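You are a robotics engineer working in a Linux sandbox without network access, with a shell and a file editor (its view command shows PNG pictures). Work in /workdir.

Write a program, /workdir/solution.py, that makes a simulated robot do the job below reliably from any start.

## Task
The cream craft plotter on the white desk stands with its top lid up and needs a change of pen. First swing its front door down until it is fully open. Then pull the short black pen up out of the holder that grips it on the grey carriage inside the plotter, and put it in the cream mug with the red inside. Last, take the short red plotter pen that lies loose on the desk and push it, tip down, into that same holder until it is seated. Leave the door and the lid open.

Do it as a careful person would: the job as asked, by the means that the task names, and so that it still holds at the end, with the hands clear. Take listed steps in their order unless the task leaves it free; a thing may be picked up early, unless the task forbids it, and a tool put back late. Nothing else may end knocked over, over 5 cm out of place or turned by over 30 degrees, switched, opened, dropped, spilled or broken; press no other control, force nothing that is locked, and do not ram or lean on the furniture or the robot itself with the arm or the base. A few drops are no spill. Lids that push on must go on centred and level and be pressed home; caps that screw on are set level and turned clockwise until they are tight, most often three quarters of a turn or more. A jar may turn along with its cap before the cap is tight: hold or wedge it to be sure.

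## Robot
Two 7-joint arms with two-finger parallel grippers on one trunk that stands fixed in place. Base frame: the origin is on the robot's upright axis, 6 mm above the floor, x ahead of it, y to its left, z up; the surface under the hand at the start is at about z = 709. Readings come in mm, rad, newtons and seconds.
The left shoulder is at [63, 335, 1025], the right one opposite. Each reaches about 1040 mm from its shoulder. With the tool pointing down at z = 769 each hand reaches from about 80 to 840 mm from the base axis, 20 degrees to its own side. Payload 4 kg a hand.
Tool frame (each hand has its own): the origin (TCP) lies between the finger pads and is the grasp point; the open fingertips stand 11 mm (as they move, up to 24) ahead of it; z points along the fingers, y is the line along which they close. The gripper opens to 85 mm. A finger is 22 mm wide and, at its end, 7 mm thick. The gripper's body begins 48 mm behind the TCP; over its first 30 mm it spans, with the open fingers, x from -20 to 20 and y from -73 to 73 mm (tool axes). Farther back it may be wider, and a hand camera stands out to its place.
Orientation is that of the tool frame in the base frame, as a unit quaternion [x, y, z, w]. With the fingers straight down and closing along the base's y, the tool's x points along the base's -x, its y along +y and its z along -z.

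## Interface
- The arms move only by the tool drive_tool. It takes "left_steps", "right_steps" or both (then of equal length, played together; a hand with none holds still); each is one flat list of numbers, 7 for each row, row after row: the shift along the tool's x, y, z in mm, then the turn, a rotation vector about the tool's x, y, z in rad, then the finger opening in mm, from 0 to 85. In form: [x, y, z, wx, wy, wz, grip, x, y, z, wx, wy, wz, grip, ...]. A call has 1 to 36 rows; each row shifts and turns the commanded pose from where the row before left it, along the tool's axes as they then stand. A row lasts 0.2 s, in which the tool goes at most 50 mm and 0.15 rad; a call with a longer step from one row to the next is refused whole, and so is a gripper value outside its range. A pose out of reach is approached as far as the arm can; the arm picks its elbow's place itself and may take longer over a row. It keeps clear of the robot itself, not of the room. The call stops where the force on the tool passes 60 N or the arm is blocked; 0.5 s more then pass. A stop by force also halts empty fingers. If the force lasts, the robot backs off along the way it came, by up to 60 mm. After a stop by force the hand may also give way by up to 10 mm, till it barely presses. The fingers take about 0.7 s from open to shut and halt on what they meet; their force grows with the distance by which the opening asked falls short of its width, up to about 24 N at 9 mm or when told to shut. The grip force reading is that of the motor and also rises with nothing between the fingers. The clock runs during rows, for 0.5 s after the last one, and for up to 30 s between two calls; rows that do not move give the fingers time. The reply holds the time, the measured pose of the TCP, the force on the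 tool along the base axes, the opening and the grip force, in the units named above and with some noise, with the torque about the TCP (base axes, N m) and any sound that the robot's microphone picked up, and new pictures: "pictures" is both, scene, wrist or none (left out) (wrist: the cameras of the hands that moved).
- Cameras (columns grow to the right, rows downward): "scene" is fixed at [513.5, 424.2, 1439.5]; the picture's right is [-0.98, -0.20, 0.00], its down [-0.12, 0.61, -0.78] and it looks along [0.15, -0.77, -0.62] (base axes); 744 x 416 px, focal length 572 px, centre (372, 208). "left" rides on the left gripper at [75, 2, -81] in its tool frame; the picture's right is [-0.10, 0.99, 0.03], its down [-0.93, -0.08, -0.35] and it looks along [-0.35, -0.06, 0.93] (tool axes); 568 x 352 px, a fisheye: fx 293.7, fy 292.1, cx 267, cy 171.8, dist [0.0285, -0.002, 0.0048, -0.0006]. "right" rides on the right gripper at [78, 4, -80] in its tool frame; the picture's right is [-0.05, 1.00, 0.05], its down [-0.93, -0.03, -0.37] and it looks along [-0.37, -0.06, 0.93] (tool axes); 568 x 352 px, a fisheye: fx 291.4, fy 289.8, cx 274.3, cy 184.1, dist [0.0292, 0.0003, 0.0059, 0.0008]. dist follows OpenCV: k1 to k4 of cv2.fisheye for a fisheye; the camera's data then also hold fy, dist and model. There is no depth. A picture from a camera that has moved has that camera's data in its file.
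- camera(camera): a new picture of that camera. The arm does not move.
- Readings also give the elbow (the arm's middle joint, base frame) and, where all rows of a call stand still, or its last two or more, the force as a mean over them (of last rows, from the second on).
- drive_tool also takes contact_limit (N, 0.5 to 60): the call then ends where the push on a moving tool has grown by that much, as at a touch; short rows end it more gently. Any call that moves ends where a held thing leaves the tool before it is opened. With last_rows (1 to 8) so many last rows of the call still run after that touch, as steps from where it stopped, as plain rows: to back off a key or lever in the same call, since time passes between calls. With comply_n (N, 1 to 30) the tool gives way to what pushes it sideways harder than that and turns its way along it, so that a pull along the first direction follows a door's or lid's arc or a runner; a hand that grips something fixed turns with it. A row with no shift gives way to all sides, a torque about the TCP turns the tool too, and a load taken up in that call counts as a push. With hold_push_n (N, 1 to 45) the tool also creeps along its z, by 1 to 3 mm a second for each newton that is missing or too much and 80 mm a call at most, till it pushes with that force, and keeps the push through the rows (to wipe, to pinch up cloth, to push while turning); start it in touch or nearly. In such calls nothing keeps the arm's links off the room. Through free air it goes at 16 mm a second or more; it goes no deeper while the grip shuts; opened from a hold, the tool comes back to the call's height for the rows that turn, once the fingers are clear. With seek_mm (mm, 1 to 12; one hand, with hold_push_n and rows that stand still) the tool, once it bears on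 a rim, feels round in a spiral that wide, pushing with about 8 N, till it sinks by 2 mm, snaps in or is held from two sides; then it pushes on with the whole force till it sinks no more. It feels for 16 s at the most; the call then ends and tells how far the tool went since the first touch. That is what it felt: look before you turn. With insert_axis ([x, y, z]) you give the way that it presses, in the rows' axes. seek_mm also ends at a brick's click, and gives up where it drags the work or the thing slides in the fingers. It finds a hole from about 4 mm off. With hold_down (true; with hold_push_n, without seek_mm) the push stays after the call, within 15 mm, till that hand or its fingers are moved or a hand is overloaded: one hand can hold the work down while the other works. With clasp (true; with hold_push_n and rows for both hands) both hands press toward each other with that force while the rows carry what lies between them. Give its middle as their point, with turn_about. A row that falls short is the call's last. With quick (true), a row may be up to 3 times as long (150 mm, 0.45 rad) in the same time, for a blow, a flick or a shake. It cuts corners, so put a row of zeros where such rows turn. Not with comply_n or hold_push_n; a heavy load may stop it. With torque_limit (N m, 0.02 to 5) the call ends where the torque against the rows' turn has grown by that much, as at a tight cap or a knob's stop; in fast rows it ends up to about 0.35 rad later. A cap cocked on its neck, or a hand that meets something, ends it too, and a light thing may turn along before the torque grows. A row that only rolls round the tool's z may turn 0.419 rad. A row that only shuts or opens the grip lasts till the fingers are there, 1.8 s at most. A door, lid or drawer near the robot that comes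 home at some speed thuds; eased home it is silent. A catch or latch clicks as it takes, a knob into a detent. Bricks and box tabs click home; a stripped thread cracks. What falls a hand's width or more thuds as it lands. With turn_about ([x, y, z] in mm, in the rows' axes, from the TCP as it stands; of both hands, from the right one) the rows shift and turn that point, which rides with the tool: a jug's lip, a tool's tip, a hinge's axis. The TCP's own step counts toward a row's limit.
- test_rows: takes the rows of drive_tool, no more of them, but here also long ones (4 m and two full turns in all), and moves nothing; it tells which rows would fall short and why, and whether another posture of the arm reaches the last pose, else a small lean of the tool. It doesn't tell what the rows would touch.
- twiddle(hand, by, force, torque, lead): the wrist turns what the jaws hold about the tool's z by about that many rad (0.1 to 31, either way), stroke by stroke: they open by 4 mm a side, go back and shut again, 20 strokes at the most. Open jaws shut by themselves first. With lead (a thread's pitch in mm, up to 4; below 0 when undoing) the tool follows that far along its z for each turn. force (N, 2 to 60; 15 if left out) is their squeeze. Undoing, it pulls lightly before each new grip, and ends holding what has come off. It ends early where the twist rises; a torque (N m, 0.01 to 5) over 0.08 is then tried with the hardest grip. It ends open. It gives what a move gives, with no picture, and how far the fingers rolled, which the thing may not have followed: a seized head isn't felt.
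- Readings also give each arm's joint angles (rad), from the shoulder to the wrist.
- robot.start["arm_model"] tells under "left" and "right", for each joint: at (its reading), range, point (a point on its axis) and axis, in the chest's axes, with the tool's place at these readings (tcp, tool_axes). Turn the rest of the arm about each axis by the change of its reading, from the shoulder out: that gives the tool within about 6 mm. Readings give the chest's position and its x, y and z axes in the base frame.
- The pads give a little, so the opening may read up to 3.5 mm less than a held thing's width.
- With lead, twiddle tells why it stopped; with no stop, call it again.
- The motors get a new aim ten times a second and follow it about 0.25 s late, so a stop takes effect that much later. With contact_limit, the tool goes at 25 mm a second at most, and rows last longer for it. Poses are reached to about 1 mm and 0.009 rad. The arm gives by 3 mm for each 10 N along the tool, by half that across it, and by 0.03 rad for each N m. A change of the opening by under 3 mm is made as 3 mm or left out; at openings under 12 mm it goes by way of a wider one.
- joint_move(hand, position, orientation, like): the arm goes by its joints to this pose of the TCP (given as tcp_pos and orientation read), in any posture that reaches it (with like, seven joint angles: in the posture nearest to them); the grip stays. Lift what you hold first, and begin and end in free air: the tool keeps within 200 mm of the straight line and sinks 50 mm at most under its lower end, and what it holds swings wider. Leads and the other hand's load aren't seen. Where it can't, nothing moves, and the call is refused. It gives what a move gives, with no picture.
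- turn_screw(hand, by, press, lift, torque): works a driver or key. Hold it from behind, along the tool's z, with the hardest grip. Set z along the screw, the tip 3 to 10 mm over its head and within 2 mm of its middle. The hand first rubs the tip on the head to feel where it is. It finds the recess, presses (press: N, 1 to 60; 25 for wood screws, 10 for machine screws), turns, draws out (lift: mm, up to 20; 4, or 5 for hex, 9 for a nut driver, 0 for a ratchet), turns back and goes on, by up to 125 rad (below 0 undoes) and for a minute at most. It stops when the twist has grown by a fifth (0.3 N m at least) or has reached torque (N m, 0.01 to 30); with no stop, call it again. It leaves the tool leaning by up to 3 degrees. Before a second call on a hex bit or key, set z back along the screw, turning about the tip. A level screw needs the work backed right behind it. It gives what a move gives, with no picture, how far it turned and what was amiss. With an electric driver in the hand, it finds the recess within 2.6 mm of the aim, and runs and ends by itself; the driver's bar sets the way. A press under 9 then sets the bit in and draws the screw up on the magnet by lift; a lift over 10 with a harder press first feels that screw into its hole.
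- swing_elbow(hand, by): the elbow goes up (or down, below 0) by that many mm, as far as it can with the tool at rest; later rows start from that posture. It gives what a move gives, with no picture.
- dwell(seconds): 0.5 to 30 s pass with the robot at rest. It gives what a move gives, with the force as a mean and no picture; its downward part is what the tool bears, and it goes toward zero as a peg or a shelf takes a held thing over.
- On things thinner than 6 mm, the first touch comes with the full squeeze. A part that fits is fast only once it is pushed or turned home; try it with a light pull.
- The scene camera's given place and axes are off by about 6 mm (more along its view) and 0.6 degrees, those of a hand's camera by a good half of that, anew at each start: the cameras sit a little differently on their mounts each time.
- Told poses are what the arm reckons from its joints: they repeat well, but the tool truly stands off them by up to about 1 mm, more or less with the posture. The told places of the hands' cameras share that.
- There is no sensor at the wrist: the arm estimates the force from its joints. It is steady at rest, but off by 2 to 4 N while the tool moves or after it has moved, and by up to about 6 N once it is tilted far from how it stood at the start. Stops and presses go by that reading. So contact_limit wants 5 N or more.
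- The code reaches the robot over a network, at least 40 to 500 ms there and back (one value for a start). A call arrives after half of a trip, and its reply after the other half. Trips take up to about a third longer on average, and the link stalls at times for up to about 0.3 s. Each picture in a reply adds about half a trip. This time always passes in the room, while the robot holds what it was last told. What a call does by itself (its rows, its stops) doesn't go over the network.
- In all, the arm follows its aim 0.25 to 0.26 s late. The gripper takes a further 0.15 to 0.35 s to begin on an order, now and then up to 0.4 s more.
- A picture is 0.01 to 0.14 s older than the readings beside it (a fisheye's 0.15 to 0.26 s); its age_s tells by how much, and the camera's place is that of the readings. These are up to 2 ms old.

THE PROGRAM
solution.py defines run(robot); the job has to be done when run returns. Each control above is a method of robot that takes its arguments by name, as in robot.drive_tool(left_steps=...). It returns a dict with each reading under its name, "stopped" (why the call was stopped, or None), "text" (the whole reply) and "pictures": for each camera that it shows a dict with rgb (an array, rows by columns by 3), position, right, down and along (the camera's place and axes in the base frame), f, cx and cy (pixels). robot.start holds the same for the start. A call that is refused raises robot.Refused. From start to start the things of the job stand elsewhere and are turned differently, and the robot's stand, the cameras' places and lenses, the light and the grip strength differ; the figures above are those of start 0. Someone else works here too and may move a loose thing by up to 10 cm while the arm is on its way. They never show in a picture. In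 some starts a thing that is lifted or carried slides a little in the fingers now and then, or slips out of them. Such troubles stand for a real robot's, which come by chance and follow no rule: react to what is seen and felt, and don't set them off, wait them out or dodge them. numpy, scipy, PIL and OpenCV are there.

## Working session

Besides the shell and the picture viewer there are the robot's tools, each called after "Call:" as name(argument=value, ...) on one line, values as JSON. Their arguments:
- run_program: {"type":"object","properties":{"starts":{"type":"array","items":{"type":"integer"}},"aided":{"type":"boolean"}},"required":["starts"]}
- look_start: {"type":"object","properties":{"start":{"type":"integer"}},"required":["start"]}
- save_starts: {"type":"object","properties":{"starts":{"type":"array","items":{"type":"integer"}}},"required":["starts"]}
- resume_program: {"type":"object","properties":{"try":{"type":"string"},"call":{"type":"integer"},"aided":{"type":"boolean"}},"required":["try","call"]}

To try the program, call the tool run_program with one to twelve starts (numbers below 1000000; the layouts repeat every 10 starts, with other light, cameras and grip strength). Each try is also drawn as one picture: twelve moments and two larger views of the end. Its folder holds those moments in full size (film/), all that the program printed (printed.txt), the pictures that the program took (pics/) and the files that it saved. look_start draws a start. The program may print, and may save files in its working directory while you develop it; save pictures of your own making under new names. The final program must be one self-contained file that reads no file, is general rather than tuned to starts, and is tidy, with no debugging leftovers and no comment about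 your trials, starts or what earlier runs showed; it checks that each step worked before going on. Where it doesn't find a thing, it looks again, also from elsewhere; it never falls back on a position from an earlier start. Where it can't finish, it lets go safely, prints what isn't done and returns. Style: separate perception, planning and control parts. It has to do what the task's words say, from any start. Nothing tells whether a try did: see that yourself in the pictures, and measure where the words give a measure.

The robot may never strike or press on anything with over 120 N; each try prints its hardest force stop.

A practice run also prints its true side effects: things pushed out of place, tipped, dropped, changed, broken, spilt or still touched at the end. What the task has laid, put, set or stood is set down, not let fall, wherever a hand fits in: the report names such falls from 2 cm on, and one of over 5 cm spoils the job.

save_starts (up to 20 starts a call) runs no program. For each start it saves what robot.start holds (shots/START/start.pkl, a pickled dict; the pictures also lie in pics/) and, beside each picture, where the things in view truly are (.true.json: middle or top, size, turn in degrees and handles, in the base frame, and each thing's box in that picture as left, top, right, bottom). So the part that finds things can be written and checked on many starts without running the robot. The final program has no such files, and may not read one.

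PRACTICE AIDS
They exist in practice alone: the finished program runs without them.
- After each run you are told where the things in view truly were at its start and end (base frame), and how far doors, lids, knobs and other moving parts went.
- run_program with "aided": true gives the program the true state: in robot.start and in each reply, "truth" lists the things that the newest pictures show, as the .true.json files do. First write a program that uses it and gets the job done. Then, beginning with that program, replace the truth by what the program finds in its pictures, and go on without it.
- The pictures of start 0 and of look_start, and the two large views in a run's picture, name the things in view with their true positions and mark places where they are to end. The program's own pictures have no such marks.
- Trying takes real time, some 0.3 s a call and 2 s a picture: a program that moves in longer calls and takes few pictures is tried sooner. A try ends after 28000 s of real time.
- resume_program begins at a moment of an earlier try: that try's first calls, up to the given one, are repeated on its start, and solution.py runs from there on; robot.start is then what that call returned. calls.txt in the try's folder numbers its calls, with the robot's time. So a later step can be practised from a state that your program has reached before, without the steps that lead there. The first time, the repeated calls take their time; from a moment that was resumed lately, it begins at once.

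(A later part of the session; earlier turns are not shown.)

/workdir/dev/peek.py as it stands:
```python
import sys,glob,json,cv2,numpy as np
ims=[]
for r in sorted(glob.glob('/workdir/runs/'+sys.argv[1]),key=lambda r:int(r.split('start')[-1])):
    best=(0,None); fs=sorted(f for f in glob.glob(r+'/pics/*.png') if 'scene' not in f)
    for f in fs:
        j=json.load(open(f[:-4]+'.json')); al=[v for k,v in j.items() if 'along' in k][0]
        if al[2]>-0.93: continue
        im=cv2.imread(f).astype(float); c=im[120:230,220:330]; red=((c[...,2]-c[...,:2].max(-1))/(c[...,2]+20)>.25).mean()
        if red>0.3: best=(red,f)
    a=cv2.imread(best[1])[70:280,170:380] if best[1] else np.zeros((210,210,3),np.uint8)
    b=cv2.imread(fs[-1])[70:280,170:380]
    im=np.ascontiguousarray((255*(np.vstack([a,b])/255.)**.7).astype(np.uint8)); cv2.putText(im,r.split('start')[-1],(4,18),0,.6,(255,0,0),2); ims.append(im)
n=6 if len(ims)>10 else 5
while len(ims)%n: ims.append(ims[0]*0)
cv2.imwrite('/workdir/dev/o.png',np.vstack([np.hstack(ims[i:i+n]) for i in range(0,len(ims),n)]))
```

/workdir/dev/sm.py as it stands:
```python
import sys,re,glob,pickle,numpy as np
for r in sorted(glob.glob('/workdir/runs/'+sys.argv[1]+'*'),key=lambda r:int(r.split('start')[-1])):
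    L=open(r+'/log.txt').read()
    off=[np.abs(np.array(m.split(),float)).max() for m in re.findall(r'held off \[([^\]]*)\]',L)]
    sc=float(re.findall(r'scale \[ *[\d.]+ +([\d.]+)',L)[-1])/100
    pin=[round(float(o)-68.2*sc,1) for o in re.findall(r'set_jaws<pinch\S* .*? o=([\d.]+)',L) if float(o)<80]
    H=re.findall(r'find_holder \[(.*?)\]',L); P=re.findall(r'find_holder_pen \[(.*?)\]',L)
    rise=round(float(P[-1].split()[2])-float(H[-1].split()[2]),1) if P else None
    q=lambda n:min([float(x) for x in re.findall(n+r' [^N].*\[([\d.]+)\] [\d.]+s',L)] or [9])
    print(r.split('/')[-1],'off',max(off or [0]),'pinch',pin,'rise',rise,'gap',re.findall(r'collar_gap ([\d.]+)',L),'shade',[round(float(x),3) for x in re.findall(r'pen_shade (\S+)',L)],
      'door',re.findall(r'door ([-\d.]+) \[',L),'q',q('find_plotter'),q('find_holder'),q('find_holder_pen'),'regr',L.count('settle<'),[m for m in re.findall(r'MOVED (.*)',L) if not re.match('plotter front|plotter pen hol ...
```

```bash
cd /workdir && python3 dev/sm.py 035 | tail -40 && python3 dev/peek.py '035*' && ls
```

```text
035_start70 off 1.9 pinch [-1.1] rise -2.1 gap ['15.5', '2.5'] shade [0.148] door ['0.2', '87.9'] q 0.98 0.77 0.87 regr 0 []
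035_start71 off 1.5 pinch [-0.9] rise -2.0 gap ['14.5', '2.25'] shade [0.155] door ['-0.1', '88.4'] q 0.98 0.76 0.84 regr 0 ['birthday coupon [352.0, -368.0, 686.0] [358.0, -369.0, 686.0]', 'store flyer [328.0, -339.0, 685.0] [334.0, -340.0, 685.0]', 'receipt [330.0, -366.0, 686.0] [336.0, -367.0, 686.0]']
035_start72 off 2.5 pinch [0.3] rise -3.0 gap ['14.0', '2.75'] shade [-0.006] door ['-0.3', '87.4'] q 0.97 0.74 0.86 regr 1 ['vinyl scraper card [729.0, 490.0, 837.0] [726.0, 487.0, 836.0]', 'weeding pick [755.0, 487.0, 855.0] [752.0, 489.0, 851.0]']
035_start73 off 2.0 pinch [-0.1] rise -1.8 gap ['14.25', '2.5'] shade [0.088] door ['-0.1', '88.0'] q 0.99 0.81 0.94 regr 0 ['weeding pick [873.0, 309.0, 847.0] [874.0, 313.0, 843.0]']
035_start74 off 1.7 pinch [-0.6] rise -1.7 gap ['15.25', '3.25'] shade [0.147] door ['-0.2', '88.4'] q 0.97 0.74 0.65 regr 0 ['plotter slider [956.0, -85.0, 780.0] [950.0, -85.0, 780.0]', 'plotter slider [958.0, -85.0, 780.0] [951.0, -85.0, 780.0]', 'plotter slider [950.0, -85.0, 780.0] [955.0, -85.0, 780.0]']
035_start75 off 3.1 pinch [-1.3] rise -1.8 gap ['13.25', '1.5'] shade [0.159] door ['0.1', '87.9'] q 0.95 0.79 0.61 regr 0 []
035_start76 off 2.6 pinch [-0.5] rise -2.2 gap ['13.25', '1.0'] shade [0.069] door ['-0.2', '88.3'] q 0.98 0.88 0.8 regr 1 []
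035_start77 off 1.6 pinch [-1.5] rise -2.6 gap ['14.75', '1.5'] shade [0.176] door ['0.0', '88.0'] q 1.0 0.79 0.88 regr 0 []
035_start78 off 1.8 pinch [-0.9] rise -2.4 gap ['10.0', '1.75'] shade [0.15] door ['-0.0', '88.1'] q 0.97 0.77 0.81 regr 0 []
035_start79 off 2.2 pinch [-0.8] rise -2.3 gap ['13.0', '1.5'] shade [0.132] door ['0.1', '87.6'] q 1.0 0.8 0.92 regr 0 ['birthday coupon [385.0, -345.0, 729.0] [391.0, -345.0, 729.0]']
035_start80 off 2.8 pinch [-0.5] rise -1.9 gap ['16.0', '2.5'] shade [0.096] door ['-0.1', '88.1'] q 0.96 0.79 0.8 regr 0 []
035_start81 off 1.6 pinch [-0.2] rise -2.6 gap ['13.75', '1.25'] shade [0.149] door ['0.1', '88.3'] q 0.97 0.78 0.72 regr 0 ['birthday coupon [352.0, -368.0, 686.0] [358.0, -368.0, 686.0]']
__pycache__
dev
pics
runs
shots
solution.py
src
start0
```

View /workdir/dev/o.png

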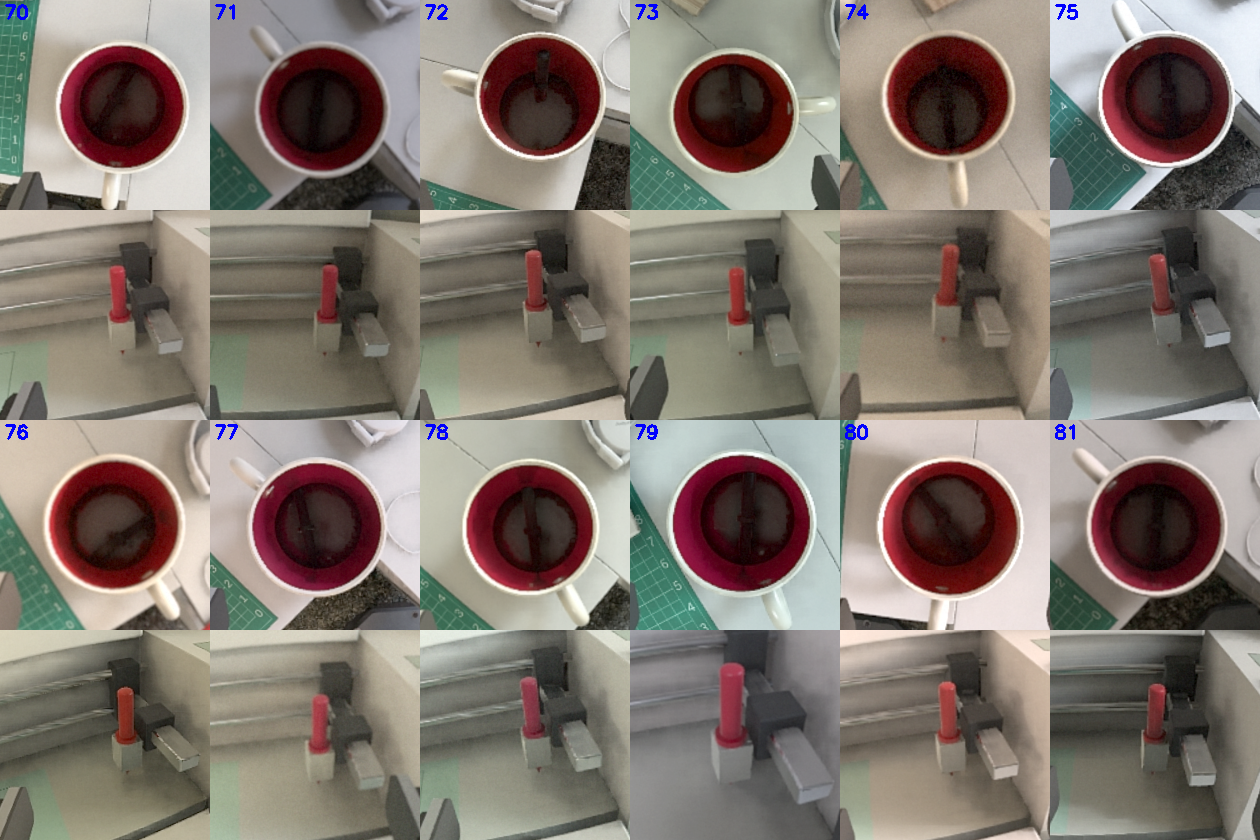

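```bash
cd /workdir && ls runs | tail -15 && ls runs/035_start72 runs/035_start72/film && cat runs/035_start72/printed.txt | tail -30
```

```text
033_start68
033_start69
034_start65
035_start70
035_start71
035_start72
035_start73
035_start74
035_start75
035_start76
035_start77
035_start78
035_start79
035_start80
035_start81
runs/035_start72:
calls.txt
film
film.png
log.txt
pics
printed.txt
solution.py
start.pkl
v001_lookround.pkl
v002_lookround.pkl
v003_lookround.pkl
v012_calibrate.pkl
v015_calibrate.pkl
v018_calibrate.pkl
v023_locateplotter.pkl
v026_locatemug.pkl
v029_locatemug.pkl
v054_locateplotter.pkl
v058_locateplotter.pkl
v061_inspectholder.pkl
v065_inspectholder.pkl
v069_inspectholder.pkl
v080_setinmug.pkl
v083_setinmug.pkl
v091_lookintomug.pkl
v095_inspectholder.pkl
v098_inspectholder.pkl
v103_inspectholder.pkl
v110_calibrate.pkl
v113_calibrate.pkl
v117_calibrate.pkl
v121_locatepen.pkl
v125_pickup.pkl
v128_pickup.pkl
v133_pickup.pkl
v145_locatepen.pkl
v153_pickup.pkl
v157_pickup.pkl
v161_pickup.pkl
v169_insertredpen.pkl
v182_insertredpen.pkl
v192_inspectholder.pkl
v196_inspectholder.pkl
v200_inspectholder.pkl
v223_inspectholder.pkl
v226_inspectholder.pkl
v229_inspectholder.pkl

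runs/035_start72/film:
00_0s.png
01_22s.png
02_42s.png
03_65s.png
04_93s.png
05_112s.png
06_142s.png
07_172s.png
08_216s.png
09_272s.png
10_321s.png
11_393s.png
The pen is changed.
```

```bash
cd /workdir && wc -l src/*.py && cat src/p5*.py
```

```text
  155 src/p0_geometry.py
  283 src/p1_vision.py
  352 src/p2_things.py
  207 src/p3_planning.py
  260 src/p3b_plans.py
  187 src/p4_control.py
  532 src/p5_job.py
 1976 total

# ======================================================================================
# The job: getting about and finding things
# ======================================================================================

PEN_SHADE = 0.035


class NoWay(Failure):
    """No clear way leads to a pose; the hand is still in free air."""


class Worker:
    """Moves one hand at a time about the workplace, and finds the things in it."""

    def __init__(self, robot):
        self.rig = Rig(robot)
        self.hand, self.scene, self.plan = None, None, None
        self.pen_place = None
        self.plotter_in_doubt = False

    @property
    def arms(self):
        """Both arms, the one at work first."""
        return [hand.arm for hand in sorted(self.rig.hands, key=lambda one: one is not self.hand)]

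    def first_able(self, planning, *targets):
        return next(filter(None, (planning(arm, self.scene, *targets) for arm in self.arms)), None)

    def take_route(self, hand, goal, onward):
        """Go by the shortest clear route that the arm can follow; tell whether there was one."""
        routes = Planner(hand.arm, self.scene, hand.opening, hand.held).routes(hand.pose, goal)
        for route in itertools.islice(routes, 6):
            if hand.can_follow([*route, *onward]):
                hand.move(*route)
                return True
        return False

    def travel(self, goal, *onward, hand=None):
        """Bring a hand to a goal in free air, in a posture that suits the onward poses too."""
        hand = hand or self.hand
        if hand.pose.is_near(goal, 1.0, 0.7 * DEG):
            return
        hand.raise_elbow()
        if not self.take_route(hand, goal, onward) or hand.shoulder_is_reversed:
            self.regroup(hand)
            if not self.take_route(hand, goal, onward):
                self.scene.failed_poses += (goal,)
                raise NoWay(f"there is no clear way for the {hand.name} hand")
        hand.raise_elbow(enough=hand.arm.shoulder[2] + 80)

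    def gets_to(self, goal):
        """Travel to a goal that can be done without; tell whether there was a way."""
        try:
            self.travel(goal)
        except NoWay:
            return False
        return True

    def regroup(self, hand):
        """Lift a hand high over the mat, and let its arm take an easy posture there."""
        start, easy = hand.pose, easy_pose(hand.arm, self.scene)
        lifted = start.shifted(max(0, easy.p[2] - 80 - start.p[2]) * UP)
        tilted = rotation(swing(start.R[:, 2], easy.R[:, 2])) @ start.R
        hand.drive(hand.rows([lifted], 15))
        hand.drive(hand.rows([Pose(start.R, easy.p), Pose(tilted, easy.p)], 30))
        hand.settle(easy)

    @contextlib.contextmanager
    def leaving_by(self, *poses):
        """Work among things, and go out through these poses however the work ends."""
        try:
            yield
        finally:
            for pose in poses:
                self.hand.move(pose, speed=60)

    def use(self, arm):
        """Work with this arm from now on, with the other one out of its way."""
        if self.hand is None or self.hand.arm is not arm:
            idle, chosen = sorted(self.rig.hands, key=lambda hand: hand.arm is arm)
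            self.travel(idle.arm.rest, hand=idle)
            self.hand = chosen

    def begin(self, plan, purpose):
        """Make the plan's arm ready, and give the plan's poses."""
        if plan is None:
            raise Failure(f"no hand has room to {purpose}")
        self.use(plan.arm)
        if self.hand.mount_error is None:
            self.calibrate()
        self.plan = plan
        return plan.poses

    def bearing(self, spot):
        """The direction from the shoulder to a spot, in degrees against the plotter's."""
        return wrap(yaw_of(spot - self.hand.arm.shoulder) - self.scene.plotter.yaw) / DEG

    def views_of(self, target, angles, freedom=30):
        """Look at a target from each bearing, dip and distance that is in reach."""
        for bearing, dip, distance in angles:
            planner = Planner(self.hand.arm, self.scene, self.hand.opening, self.hand.held)
            plan = plan_look(planner, target, self.scene.plotter.yaw + bearing * DEG, dip * DEG,
                             distance, freedom * DEG)
            if plan and self.gets_to(plan.poses[0]):
                yield self.hand.look()

    @staticmethod
    def first_find(finder, views, least):
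        """Take more and more of the views, until the newest ones let the finder succeed."""
        taken = []
        for view in views:
            taken.append(view)
            found = finder(taken[-least:]) if len(taken) >= least else None
            if found is not None:
                return found
        return None

    def overviews(self):
        mat = self.scene.mat.frame
        yield from self.views_of(mat.world([20, 0, 0]), [(0, 62, 340)])
        yield from self.views_of(mat.world([130, -20, 45]), [
            (10, 40, 400), (-15, 20, 370), (-20, 50, 330), (15, 30, 330)])

    def calibrate(self):
        """Find out how the hand's camera sits, in views of the mat, and give those views."""
        def corrected(views):
            self.hand.mount_error = error = mount_error(views)
            return None if error is None else [view.correct(error) for view in views]

        self.hand.set_jaws(WIDE_OPEN)
        return required(self.first_find(corrected, self.overviews(), 3), "the camera's seat")

    def locate_mat(self):
        mat = find_mat(self.rig.look_round())
        for hand in self.rig.hands:
            hand.unwind()
        mat = mat or find_mat(self.rig.look_round())
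        for turn in (0, 35, -35):
            if mat is None:
                for hand in self.rig.hands:
                    hand.move(Pose(aim(turn * DEG, 45 * DEG), hand.arm.rest.p + [100, 0, 0]))
                mat = find_mat(self.rig.look_round())
        return required(mat, "the cutting mat")

    def survey(self):
        """Find the mat, the plotter behind it and the mug."""
        mat = self.locate_mat()
        self.scene = Scene(mat, Plotter.behind(mat))
        door_end = self.scene.plotter.at([0, Plotter.BAY_END, 0])
        self.use(min(self.arms, key=lambda arm: np.linalg.norm(arm.shoulder - door_end)))
        views = self.calibrate()
        self.scene.mat = required(refine_mat(views, mat), "the cutting mat")
        self.scene.plotter = Plotter.behind(self.scene.mat)
        self.locate_plotter(views[1:])
        self.locate_mug()

    def locate_plotter(self, first_views=()):
        """Find the plotter and its door anew; with first views from afar, its size as well."""
        expected = self.scene.plotter
        views = self.views_of(expected.at([30, 0, 80]), [
            (0, 25, 300), (-20, 35, 330), (20, 30, 330), (-10, 15, 360)])
        self.scene.plotter = required(self.first_find(
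            lambda views: find_plotter(views, expected, size_known=not first_views),
            itertools.chain(first_views, views), 3 if first_views else 2), "the plotter")
        self.plotter_in_doubt = False

    def locate_mug(self):
        """Look for the mug where it last stood, and then all over the desk."""
        spots = [self.scene.mat.frame.world([x, y, 98])
                 for x, y in ((-40, -300), (-150, -420), (0, 0), (0, 300))]
        for spot in ([self.scene.mug.mouth] if self.scene.mug else []) + spots:
            bearing = self.bearing(spot)
            views = self.views_of(spot, [(bearing - 10, 35, 330), (bearing + 20, 50, 250)])
            mug = self.first_find(functools.partial(find_mug, centre=spot, reach=300), views, 2)
            if mug:
                self.scene.mug = mug
                return
        raise Failure("the mug wasn't found")

    def inspect_holder(self, ink):
        """Find the holder; give the pen of this colour in it, or None, and the lowest view."""
        def contents(views):
            holder = find_holder(views, self.scene.plotter)
            if holder is None:
                return None
            self.scene.holder = holder
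            return (find_holder_pen(views, self.scene.plotter, holder, ink),
                    min(views, key=lambda view: view.pose.p[2]))

        expected = Pen(self.scene.likely_holder, -UP, self.scene.plotter.scale[1])
        self.begin(self.first_able(plan_push, expected), "reach the holder")
        self.hand.set_jaws(WIDE_OPEN)
        if self.plotter_in_doubt:
            self.locate_plotter()
        views = self.views_of(expected.middle, [
            (-5, 32, 180), (-40, 22, 190), (-10, 10, 170), (-25, 35, 240), (-30, 12, 220)], 24)
        return required(self.first_find(contents, views, 3), "the pen holder")

    def follow_mug(self, view):
        """Keep up with where the mug stands; tell how far it has moved, or None if out of view."""
        expected = self.scene.mug
        seen = find_mug([view], expected.mouth, 160, expected)
        if seen is None:
            self.locate_mug()
            return None
        self.scene.mug = seen
        return seen.mouth - expected.mouth

    def look_into_mug(self):
        """Tell whether a pen shows in the mug, and give the view of it and its surroundings."""
        for _ in range(3):
            plans = [plan_peek(arm, self.scene) for arm in self.arms]
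            peek, = self.begin(plans[0] if plans[0] and plans[0].cost < 2 else cheapest(plans),
                               "look into the mug")
            self.travel(peek)
            self.hand.set_jaws(WIDE_OPEN)
            view = self.hand.look()
            shift = self.follow_mug(view)
            if shift is not None and np.linalg.norm(shift) < 20:
                break
        return pen_shade(view, self.scene.mug, self.scene.mat.frame.p[2]) > PEN_SHADE, view

    def pen_in_view(self, view, ink, spot, reach):
        """The pen that lies within reach of a spot, on the desk or on the plotter's bed or door."""
        plotter, scale = self.scene.plotter, self.scene.plotter.scale[1]
        for raised in (False, True):
            level = plotter.at(raised * Plotter.BED * UP)[2] + Pen.COLLAR * scale
            pen = find_lying_pen(view, ink, np.append(spot[:2], level), reach, scale)
            if pen and plotter.bears(pen.middle) == raised:
                return pen
        return None

    def locate_pen(self, ink):
        """Look for a lying pen where it last was, and then all over the desk."""
        spots = [self.scene.mat.frame.world([x, y, 0]) for x, y in (
            (-190, -390), (0, -120), (170, -60), (30, -350), (0, 170), (-250, -520))]
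        if self.pen_place is not None:
            spots.insert(0, np.append(self.pen_place[:2], self.scene.mat.frame.p[2]))
        for spot in spots:
            plan = self.first_able(plan_overlook, spot)
            if plan and self.gets_to(*self.begin(plan, "look for the pen")):
                self.hand.set_jaws(WIDE_OPEN)
                pen = self.pen_in_view(self.hand.look(), ink, spot, 260)
                if pen:
                    self.pen_place = pen.middle
                    return pen
        raise Failure(f"the {ink.name} pen wasn't found")


# ======================================================================================
# The job: its steps
# ======================================================================================

ATTEMPTS = 8
DOOR_OPEN = 85 * DEG
SEATED_WIDTH = 68.2
SEATED_WITHIN = 2.0
SHUT_GAP = 6.0


class Job(Worker):
    """The steps of the job. Each starts with empty hands and looks how things stand."""

    def __init__(self, robot):
        super().__init__(robot)
        self.grasped_extent = None

    def open_door(self):
        self.hand.set_jaws(WIDE_OPEN)
        if self.plotter_in_doubt:
            self.locate_plotter()
        for _ in range(3):
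            if self.scene.plotter.door_angle < 5 * DEG:
                self.pry_door()
            elif self.scene.plotter.door_angle < DOOR_OPEN:
                self.lower_door()
            self.hand.set_jaws(WIDE_OPEN)
            self.locate_plotter()
            if self.scene.plotter.door_angle >= DOOR_OPEN:
                return
        raise Failure("the door doesn't come down")

    def pry_door(self):
        above, begun, turned, pulled, lifted = self.begin(
            cheapest(plan_pry(arm, self.scene) for arm in self.arms), "open the door")
        self.hand.set_jaws(AROUND_DOOR)
        self.travel(above, begun, turned, pulled)
        if self.hand.feel(begun, force=9):
            raise Failure("the fingers didn't get round the door")
        self.hand.set_jaws(ON_DOOR)
        self.hand.move(turned, speed=3)
        self.hand.set_jaws(AROUND_DOOR)
        self.hand.feel(pulled, force=9)
        self.hand.move(self.hand.pose.shifted(lifted.p - pulled.p), speed=80)

    def lower_door(self):
        above, *arc = self.begin(self.first_able(plan_sweep), "lower the door")
        self.hand.set_jaws(0.0)
        self.travel(above, *arc)
        self.hand.feel(*arc, force=12)
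        self.hand.move(self.hand.pose.shifted(70 * UP), speed=80)

    def pull_out(self, pen):
        back, lifted, before, on = self.begin(
            plan_taking(self.arms, self.scene, pen, plan_lowering), "pull the pen out")
        self.hand.set_jaws(AROUND_PEN)
        self.travel(before, on, lifted)
        if self.hand.feel(on, force=8, speed=25):
            raise Failure("the fingers didn't get round the pen")
        self.hand.grasp(pen)
        try:
            self.hand.move(lifted, speed=30)
        except Failure:
            self.hand.release()
            raise
        self.hand.move(back, speed=100)

    def pick_up(self, ink, delivery):
        """Take a lying pen, making sure of its place twice on the way down.

        A view tells only along which line the pen lies. Its height is taken as the mean of
        what was expected and of what the fingertips feel as they touch the desk.
        """
        pen = self.locate_pen(ink)
        high, low, on = self.begin(plan_taking(self.arms, self.scene, pen, delivery),
                                   f"pick up the {ink.name} pen")
        self.travel(high, low, on)
        correction = level_pose(0, 0, 0, 0)
        for pose in (high, low):
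            self.hand.move(correction @ pose)
            view = self.hand.look()
            seen = self.pen_in_view(view, replace(ink, least_match=0.4), pen.middle, 70)
            if not seen or np.linalg.norm([seen.middle - pen.middle, seen.tip - pen.tip]) > 20:
                raise Failure(f"the {ink.name} pen is no longer where it was")
            correction = seen.lying_frame @ pen.lying_frame.inverse()
            self.hand.set_jaws(AROUND_PEN)
        on = correction @ on
        self.hand.feel(on.shifted(15 * UP), on.shifted(-6 * UP), force=6, speed=10)
        higher, to_eye = self.hand.pose.p[2] - on.p[2], view.pose.p - seen.middle
        if higher > 7:
            raise Failure("something is in the fingers' way")
        self.hand.move(self.hand.pose.shifted(0.5 * UP), speed=20)
        self.hand.grasp(replace(seen, middle=seen.middle + (higher - 0.5) / 2 * to_eye / to_eye[2]))
        self.grasped_extent = red_extent(self.hand.look(), self.hand.pen)
        self.hand.move(on.shifted(60 * UP), speed=60)

    def lay_down(self, plan):
        above, down = self.begin(plan, "lay the pen down")
        self.travel(above, down)
        with self.leaving_by(above):
            self.hand.feel(down.shifted(-2 * UP), force=6, speed=15)
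            self.hand.move(self.hand.pose.shifted(0.5 * UP), speed=20)
            self.pen_place = self.hand.pen.middle
            self.hand.release()

    def bring(self, ink, delivery):
        """Get the pen into a hand that can make the delivery, if need be by way of the mat."""
        for _ in range(3):
            if not self.hand.held:
                self.pick_up(ink, delivery)
            arm, held = self.hand.arm, self.hand.held
            plan = delivery(arm, self.scene, held)
            if plan:
                return self.begin(plan, "deliver the pen")
            self.lay_down(plan_relay(arm, self.arms, self.scene, held, delivery))
        raise Failure(f"no hand gets a good grip on the {ink.name} pen")

    def stow_black_pen(self):
        pen, _ = self.inspect_holder(BLACK)
        if pen:
            self.pull_out(pen)
        elif self.look_into_mug()[0]:
            return
        if not any(self.set_in_mug() for _ in range(4)):
            raise Failure("the pen doesn't get into the mug")
        shows, view = self.look_into_mug()
        stray = None if shows else self.pen_in_view(view, BLACK, self.scene.mug.mouth, 200)
        if stray:
            raise Slip(stray.middle)

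    def set_in_mug(self):
        """Let go of the black pen only if it is down in the mug; tell whether it was."""
        sighting, *poses = self.bring(BLACK, plan_lowering)
        self.travel(sighting, *poses)
        shift = self.follow_mug(self.hand.look())
        if shift is None or np.linalg.norm(shift) > 8:
            return False
        above, inside = (pose.shifted(shift) for pose in poses)
        self.hand.move(above)
        with self.leaving_by(above):
            self.hand.feel(inside, force=6, speed=25)
            if (self.hand.pose.is_near(inside, 12, 5 * DEG)
                    and mug_stands(self.hand.look(), self.scene.mug)):
                self.hand.release()
        return self.hand.held is None

    def tip_enters(self, over):
        """Lower the pen gently; tell whether its tip went deeper than the holder's rim can sink."""
        self.hand.move(over, speed=40)
        past_rim = over.p[2] - OVER_HOLDER - Plotter.HOLDER_TRAVEL - 7
        self.hand.press(past_rim - 4, force=7)
        return self.hand.pose.p[2] < past_rim

    def insert_red_pen(self):
        """Let go of the red pen only if it has gone down far enough, and stayed upright.

        Then the holder hides its tip, but not its collar and what lies just under that.
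        """
        before, over, deep = self.bring(RED, plan_insertion)
        self.travel(before, over, deep)
        with self.leaving_by(over, before):
            self.hand.move(over, speed=60)
            extent = red_extent(self.hand.look(), self.hand.pen)
            if abs(extent - self.grasped_extent).max() > 7:
                raise Failure("the red pen has shifted in the fingers")
            if not any(self.tip_enters(over.shifted(by * over.R[:, 2])) for by in (0, -5, 5)):
                raise Failure("the red pen's tip didn't find the holder's mouth")
            self.hand.press(deep.p[2], force=22)
            pen = self.hand.pen
            rear, tip = red_extent(self.hand.look(), pen)
            short = self.hand.pose.p[2] - deep.p[2] + extent[0] - rear
            lowest_seen = pen.middle[2] + pen.half_length - (tip - rear)
            if short > 12 or not 5 < self.scene.holder[2] - lowest_seen < 29:
                raise Failure("the red pen didn't go into the holder")
            self.hand.release()

    def measure_seat(self):
        """The red pen in the holder, its height over its seat and the gap under its collar."""
        pen, view = self.inspect_holder(RED)
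        required(pen, "the red pen in the holder")
        return pen, pen.middle[2] - self.scene.holder[2], collar_gap(view, pen)

    def push_down(self, pen, then_up):
        """Push the standing pen as deep as it goes and draw it up by so much; give its place."""
        before, on, lowest = self.begin(self.first_able(plan_push, pen), "push the pen")
        self.hand.set_jaws(AROUND_PEN)
        self.travel(before, on, lowest)
        with self.leaving_by(before):
            if self.hand.feel(on, force=8, speed=25):
                raise Failure("the fingers didn't get round the pen")
            self.hand.grasp(pen)
            try:
                self.hand.press(lowest.p[2], force=28)
                self.hand.feel(self.hand.pose.shifted(then_up * UP), force=8, speed=10)
                return self.hand.pen
            finally:
                self.hand.release()

    def pinch_home(self):
        """Squeeze the pen and its holder together; tell whether they came as close as they can.

        The holder may sink on its slide before the pen is seated, until the tip stands on the
        bed. Then it is first drawn up by the pen, so that a finger fits under it.
        """
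        pen, rise, gap = self.measure_seat()
        if gap > SHUT_GAP and gap - rise > 3:
            pen = self.push_down(pen, Plotter.HOLDER_TRAVEL)
        elif rise > 10:
            pen = self.push_down(pen, 0.0)
        plan = self.first_able(plan_pinch, pen)
        if plan is None:
            return False
        before, on = self.begin(plan, "press the pen home")
        self.hand.set_jaws(WIDE_OPEN)
        self.travel(before, on)
        with self.leaving_by(before):
            if self.hand.feel(on, force=8):
                return False
            self.hand.set_jaws(SEATED_WIDTH * pen.scale - 13)
            width = self.hand.opening
            self.hand.set_jaws(WIDE_OPEN)
        return abs(width - SEATED_WIDTH * pen.scale) < SEATED_WITHIN

    def seat_red_pen(self):
        if not self.inspect_holder(RED)[0]:
            self.insert_red_pen()
        if not (self.pinch_home() or self.pinch_home()):
            self.push_down(self.measure_seat()[0], 0.0)
        _, rise, gap = self.measure_seat()
        if rise > SEATED_WITHIN or gap > SHUT_GAP:
            raise Failure("the red pen still stands proud of its holder")

    def withdraw(self):
        if self.hand:
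            self.travel(self.hand.arm.rest)

    def note(self, failure):
        print(f"Trouble: {failure}.")
        self.plotter_in_doubt = True
        if isinstance(failure, Slip):
            self.pen_place = failure.place
        elif self.plan:
            self.scene.failed_poses += (self.plan.poses[-1],)

    def recover(self):
        """Get the hand at work empty and into free air; as a last resort it unloads right there."""
        hand = self.hand
        for last_resort in (False, False, True) if hand else ():
            try:
                if hand.held and last_resort:
                    height = hand.pose.p[2] - self.scene.mat.frame.p[2]
                    self.lay_down(Plan(0.0, hand.arm, [hand.pose, hand.pose.shifted(-height * UP)]))
                elif hand.held:
                    self.lay_down(plan_laying(hand.arm, self.scene, hand.held, hand.arm))
                self.regroup(hand)
                return
            except Failure as failure:
                self.note(failure)

    def attempt(self, step):
        """Try a step until it works; tell whether it did."""
        self.pen_place = None
        for _ in range(ATTEMPTS):
            try:
                step()
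                return True
            except Failure as failure:
                self.note(failure)
            self.recover()
        return False


def run(robot):
    job = Job(robot)
    steps = [(job.survey, "finding the plotter and the mug"),
             (job.open_door, "opening the door"),
             (job.stow_black_pen, "putting the black pen in the mug"),
             (job.seat_red_pen, "seating the red pen in the holder")]
    undone = [name for _, name in itertools.dropwhile(lambda one: job.attempt(one[0]), steps)]
    job.attempt(job.withdraw)
    print(f"Not done: {', '.join(undone)}." if undone else "The pen is changed.")
```

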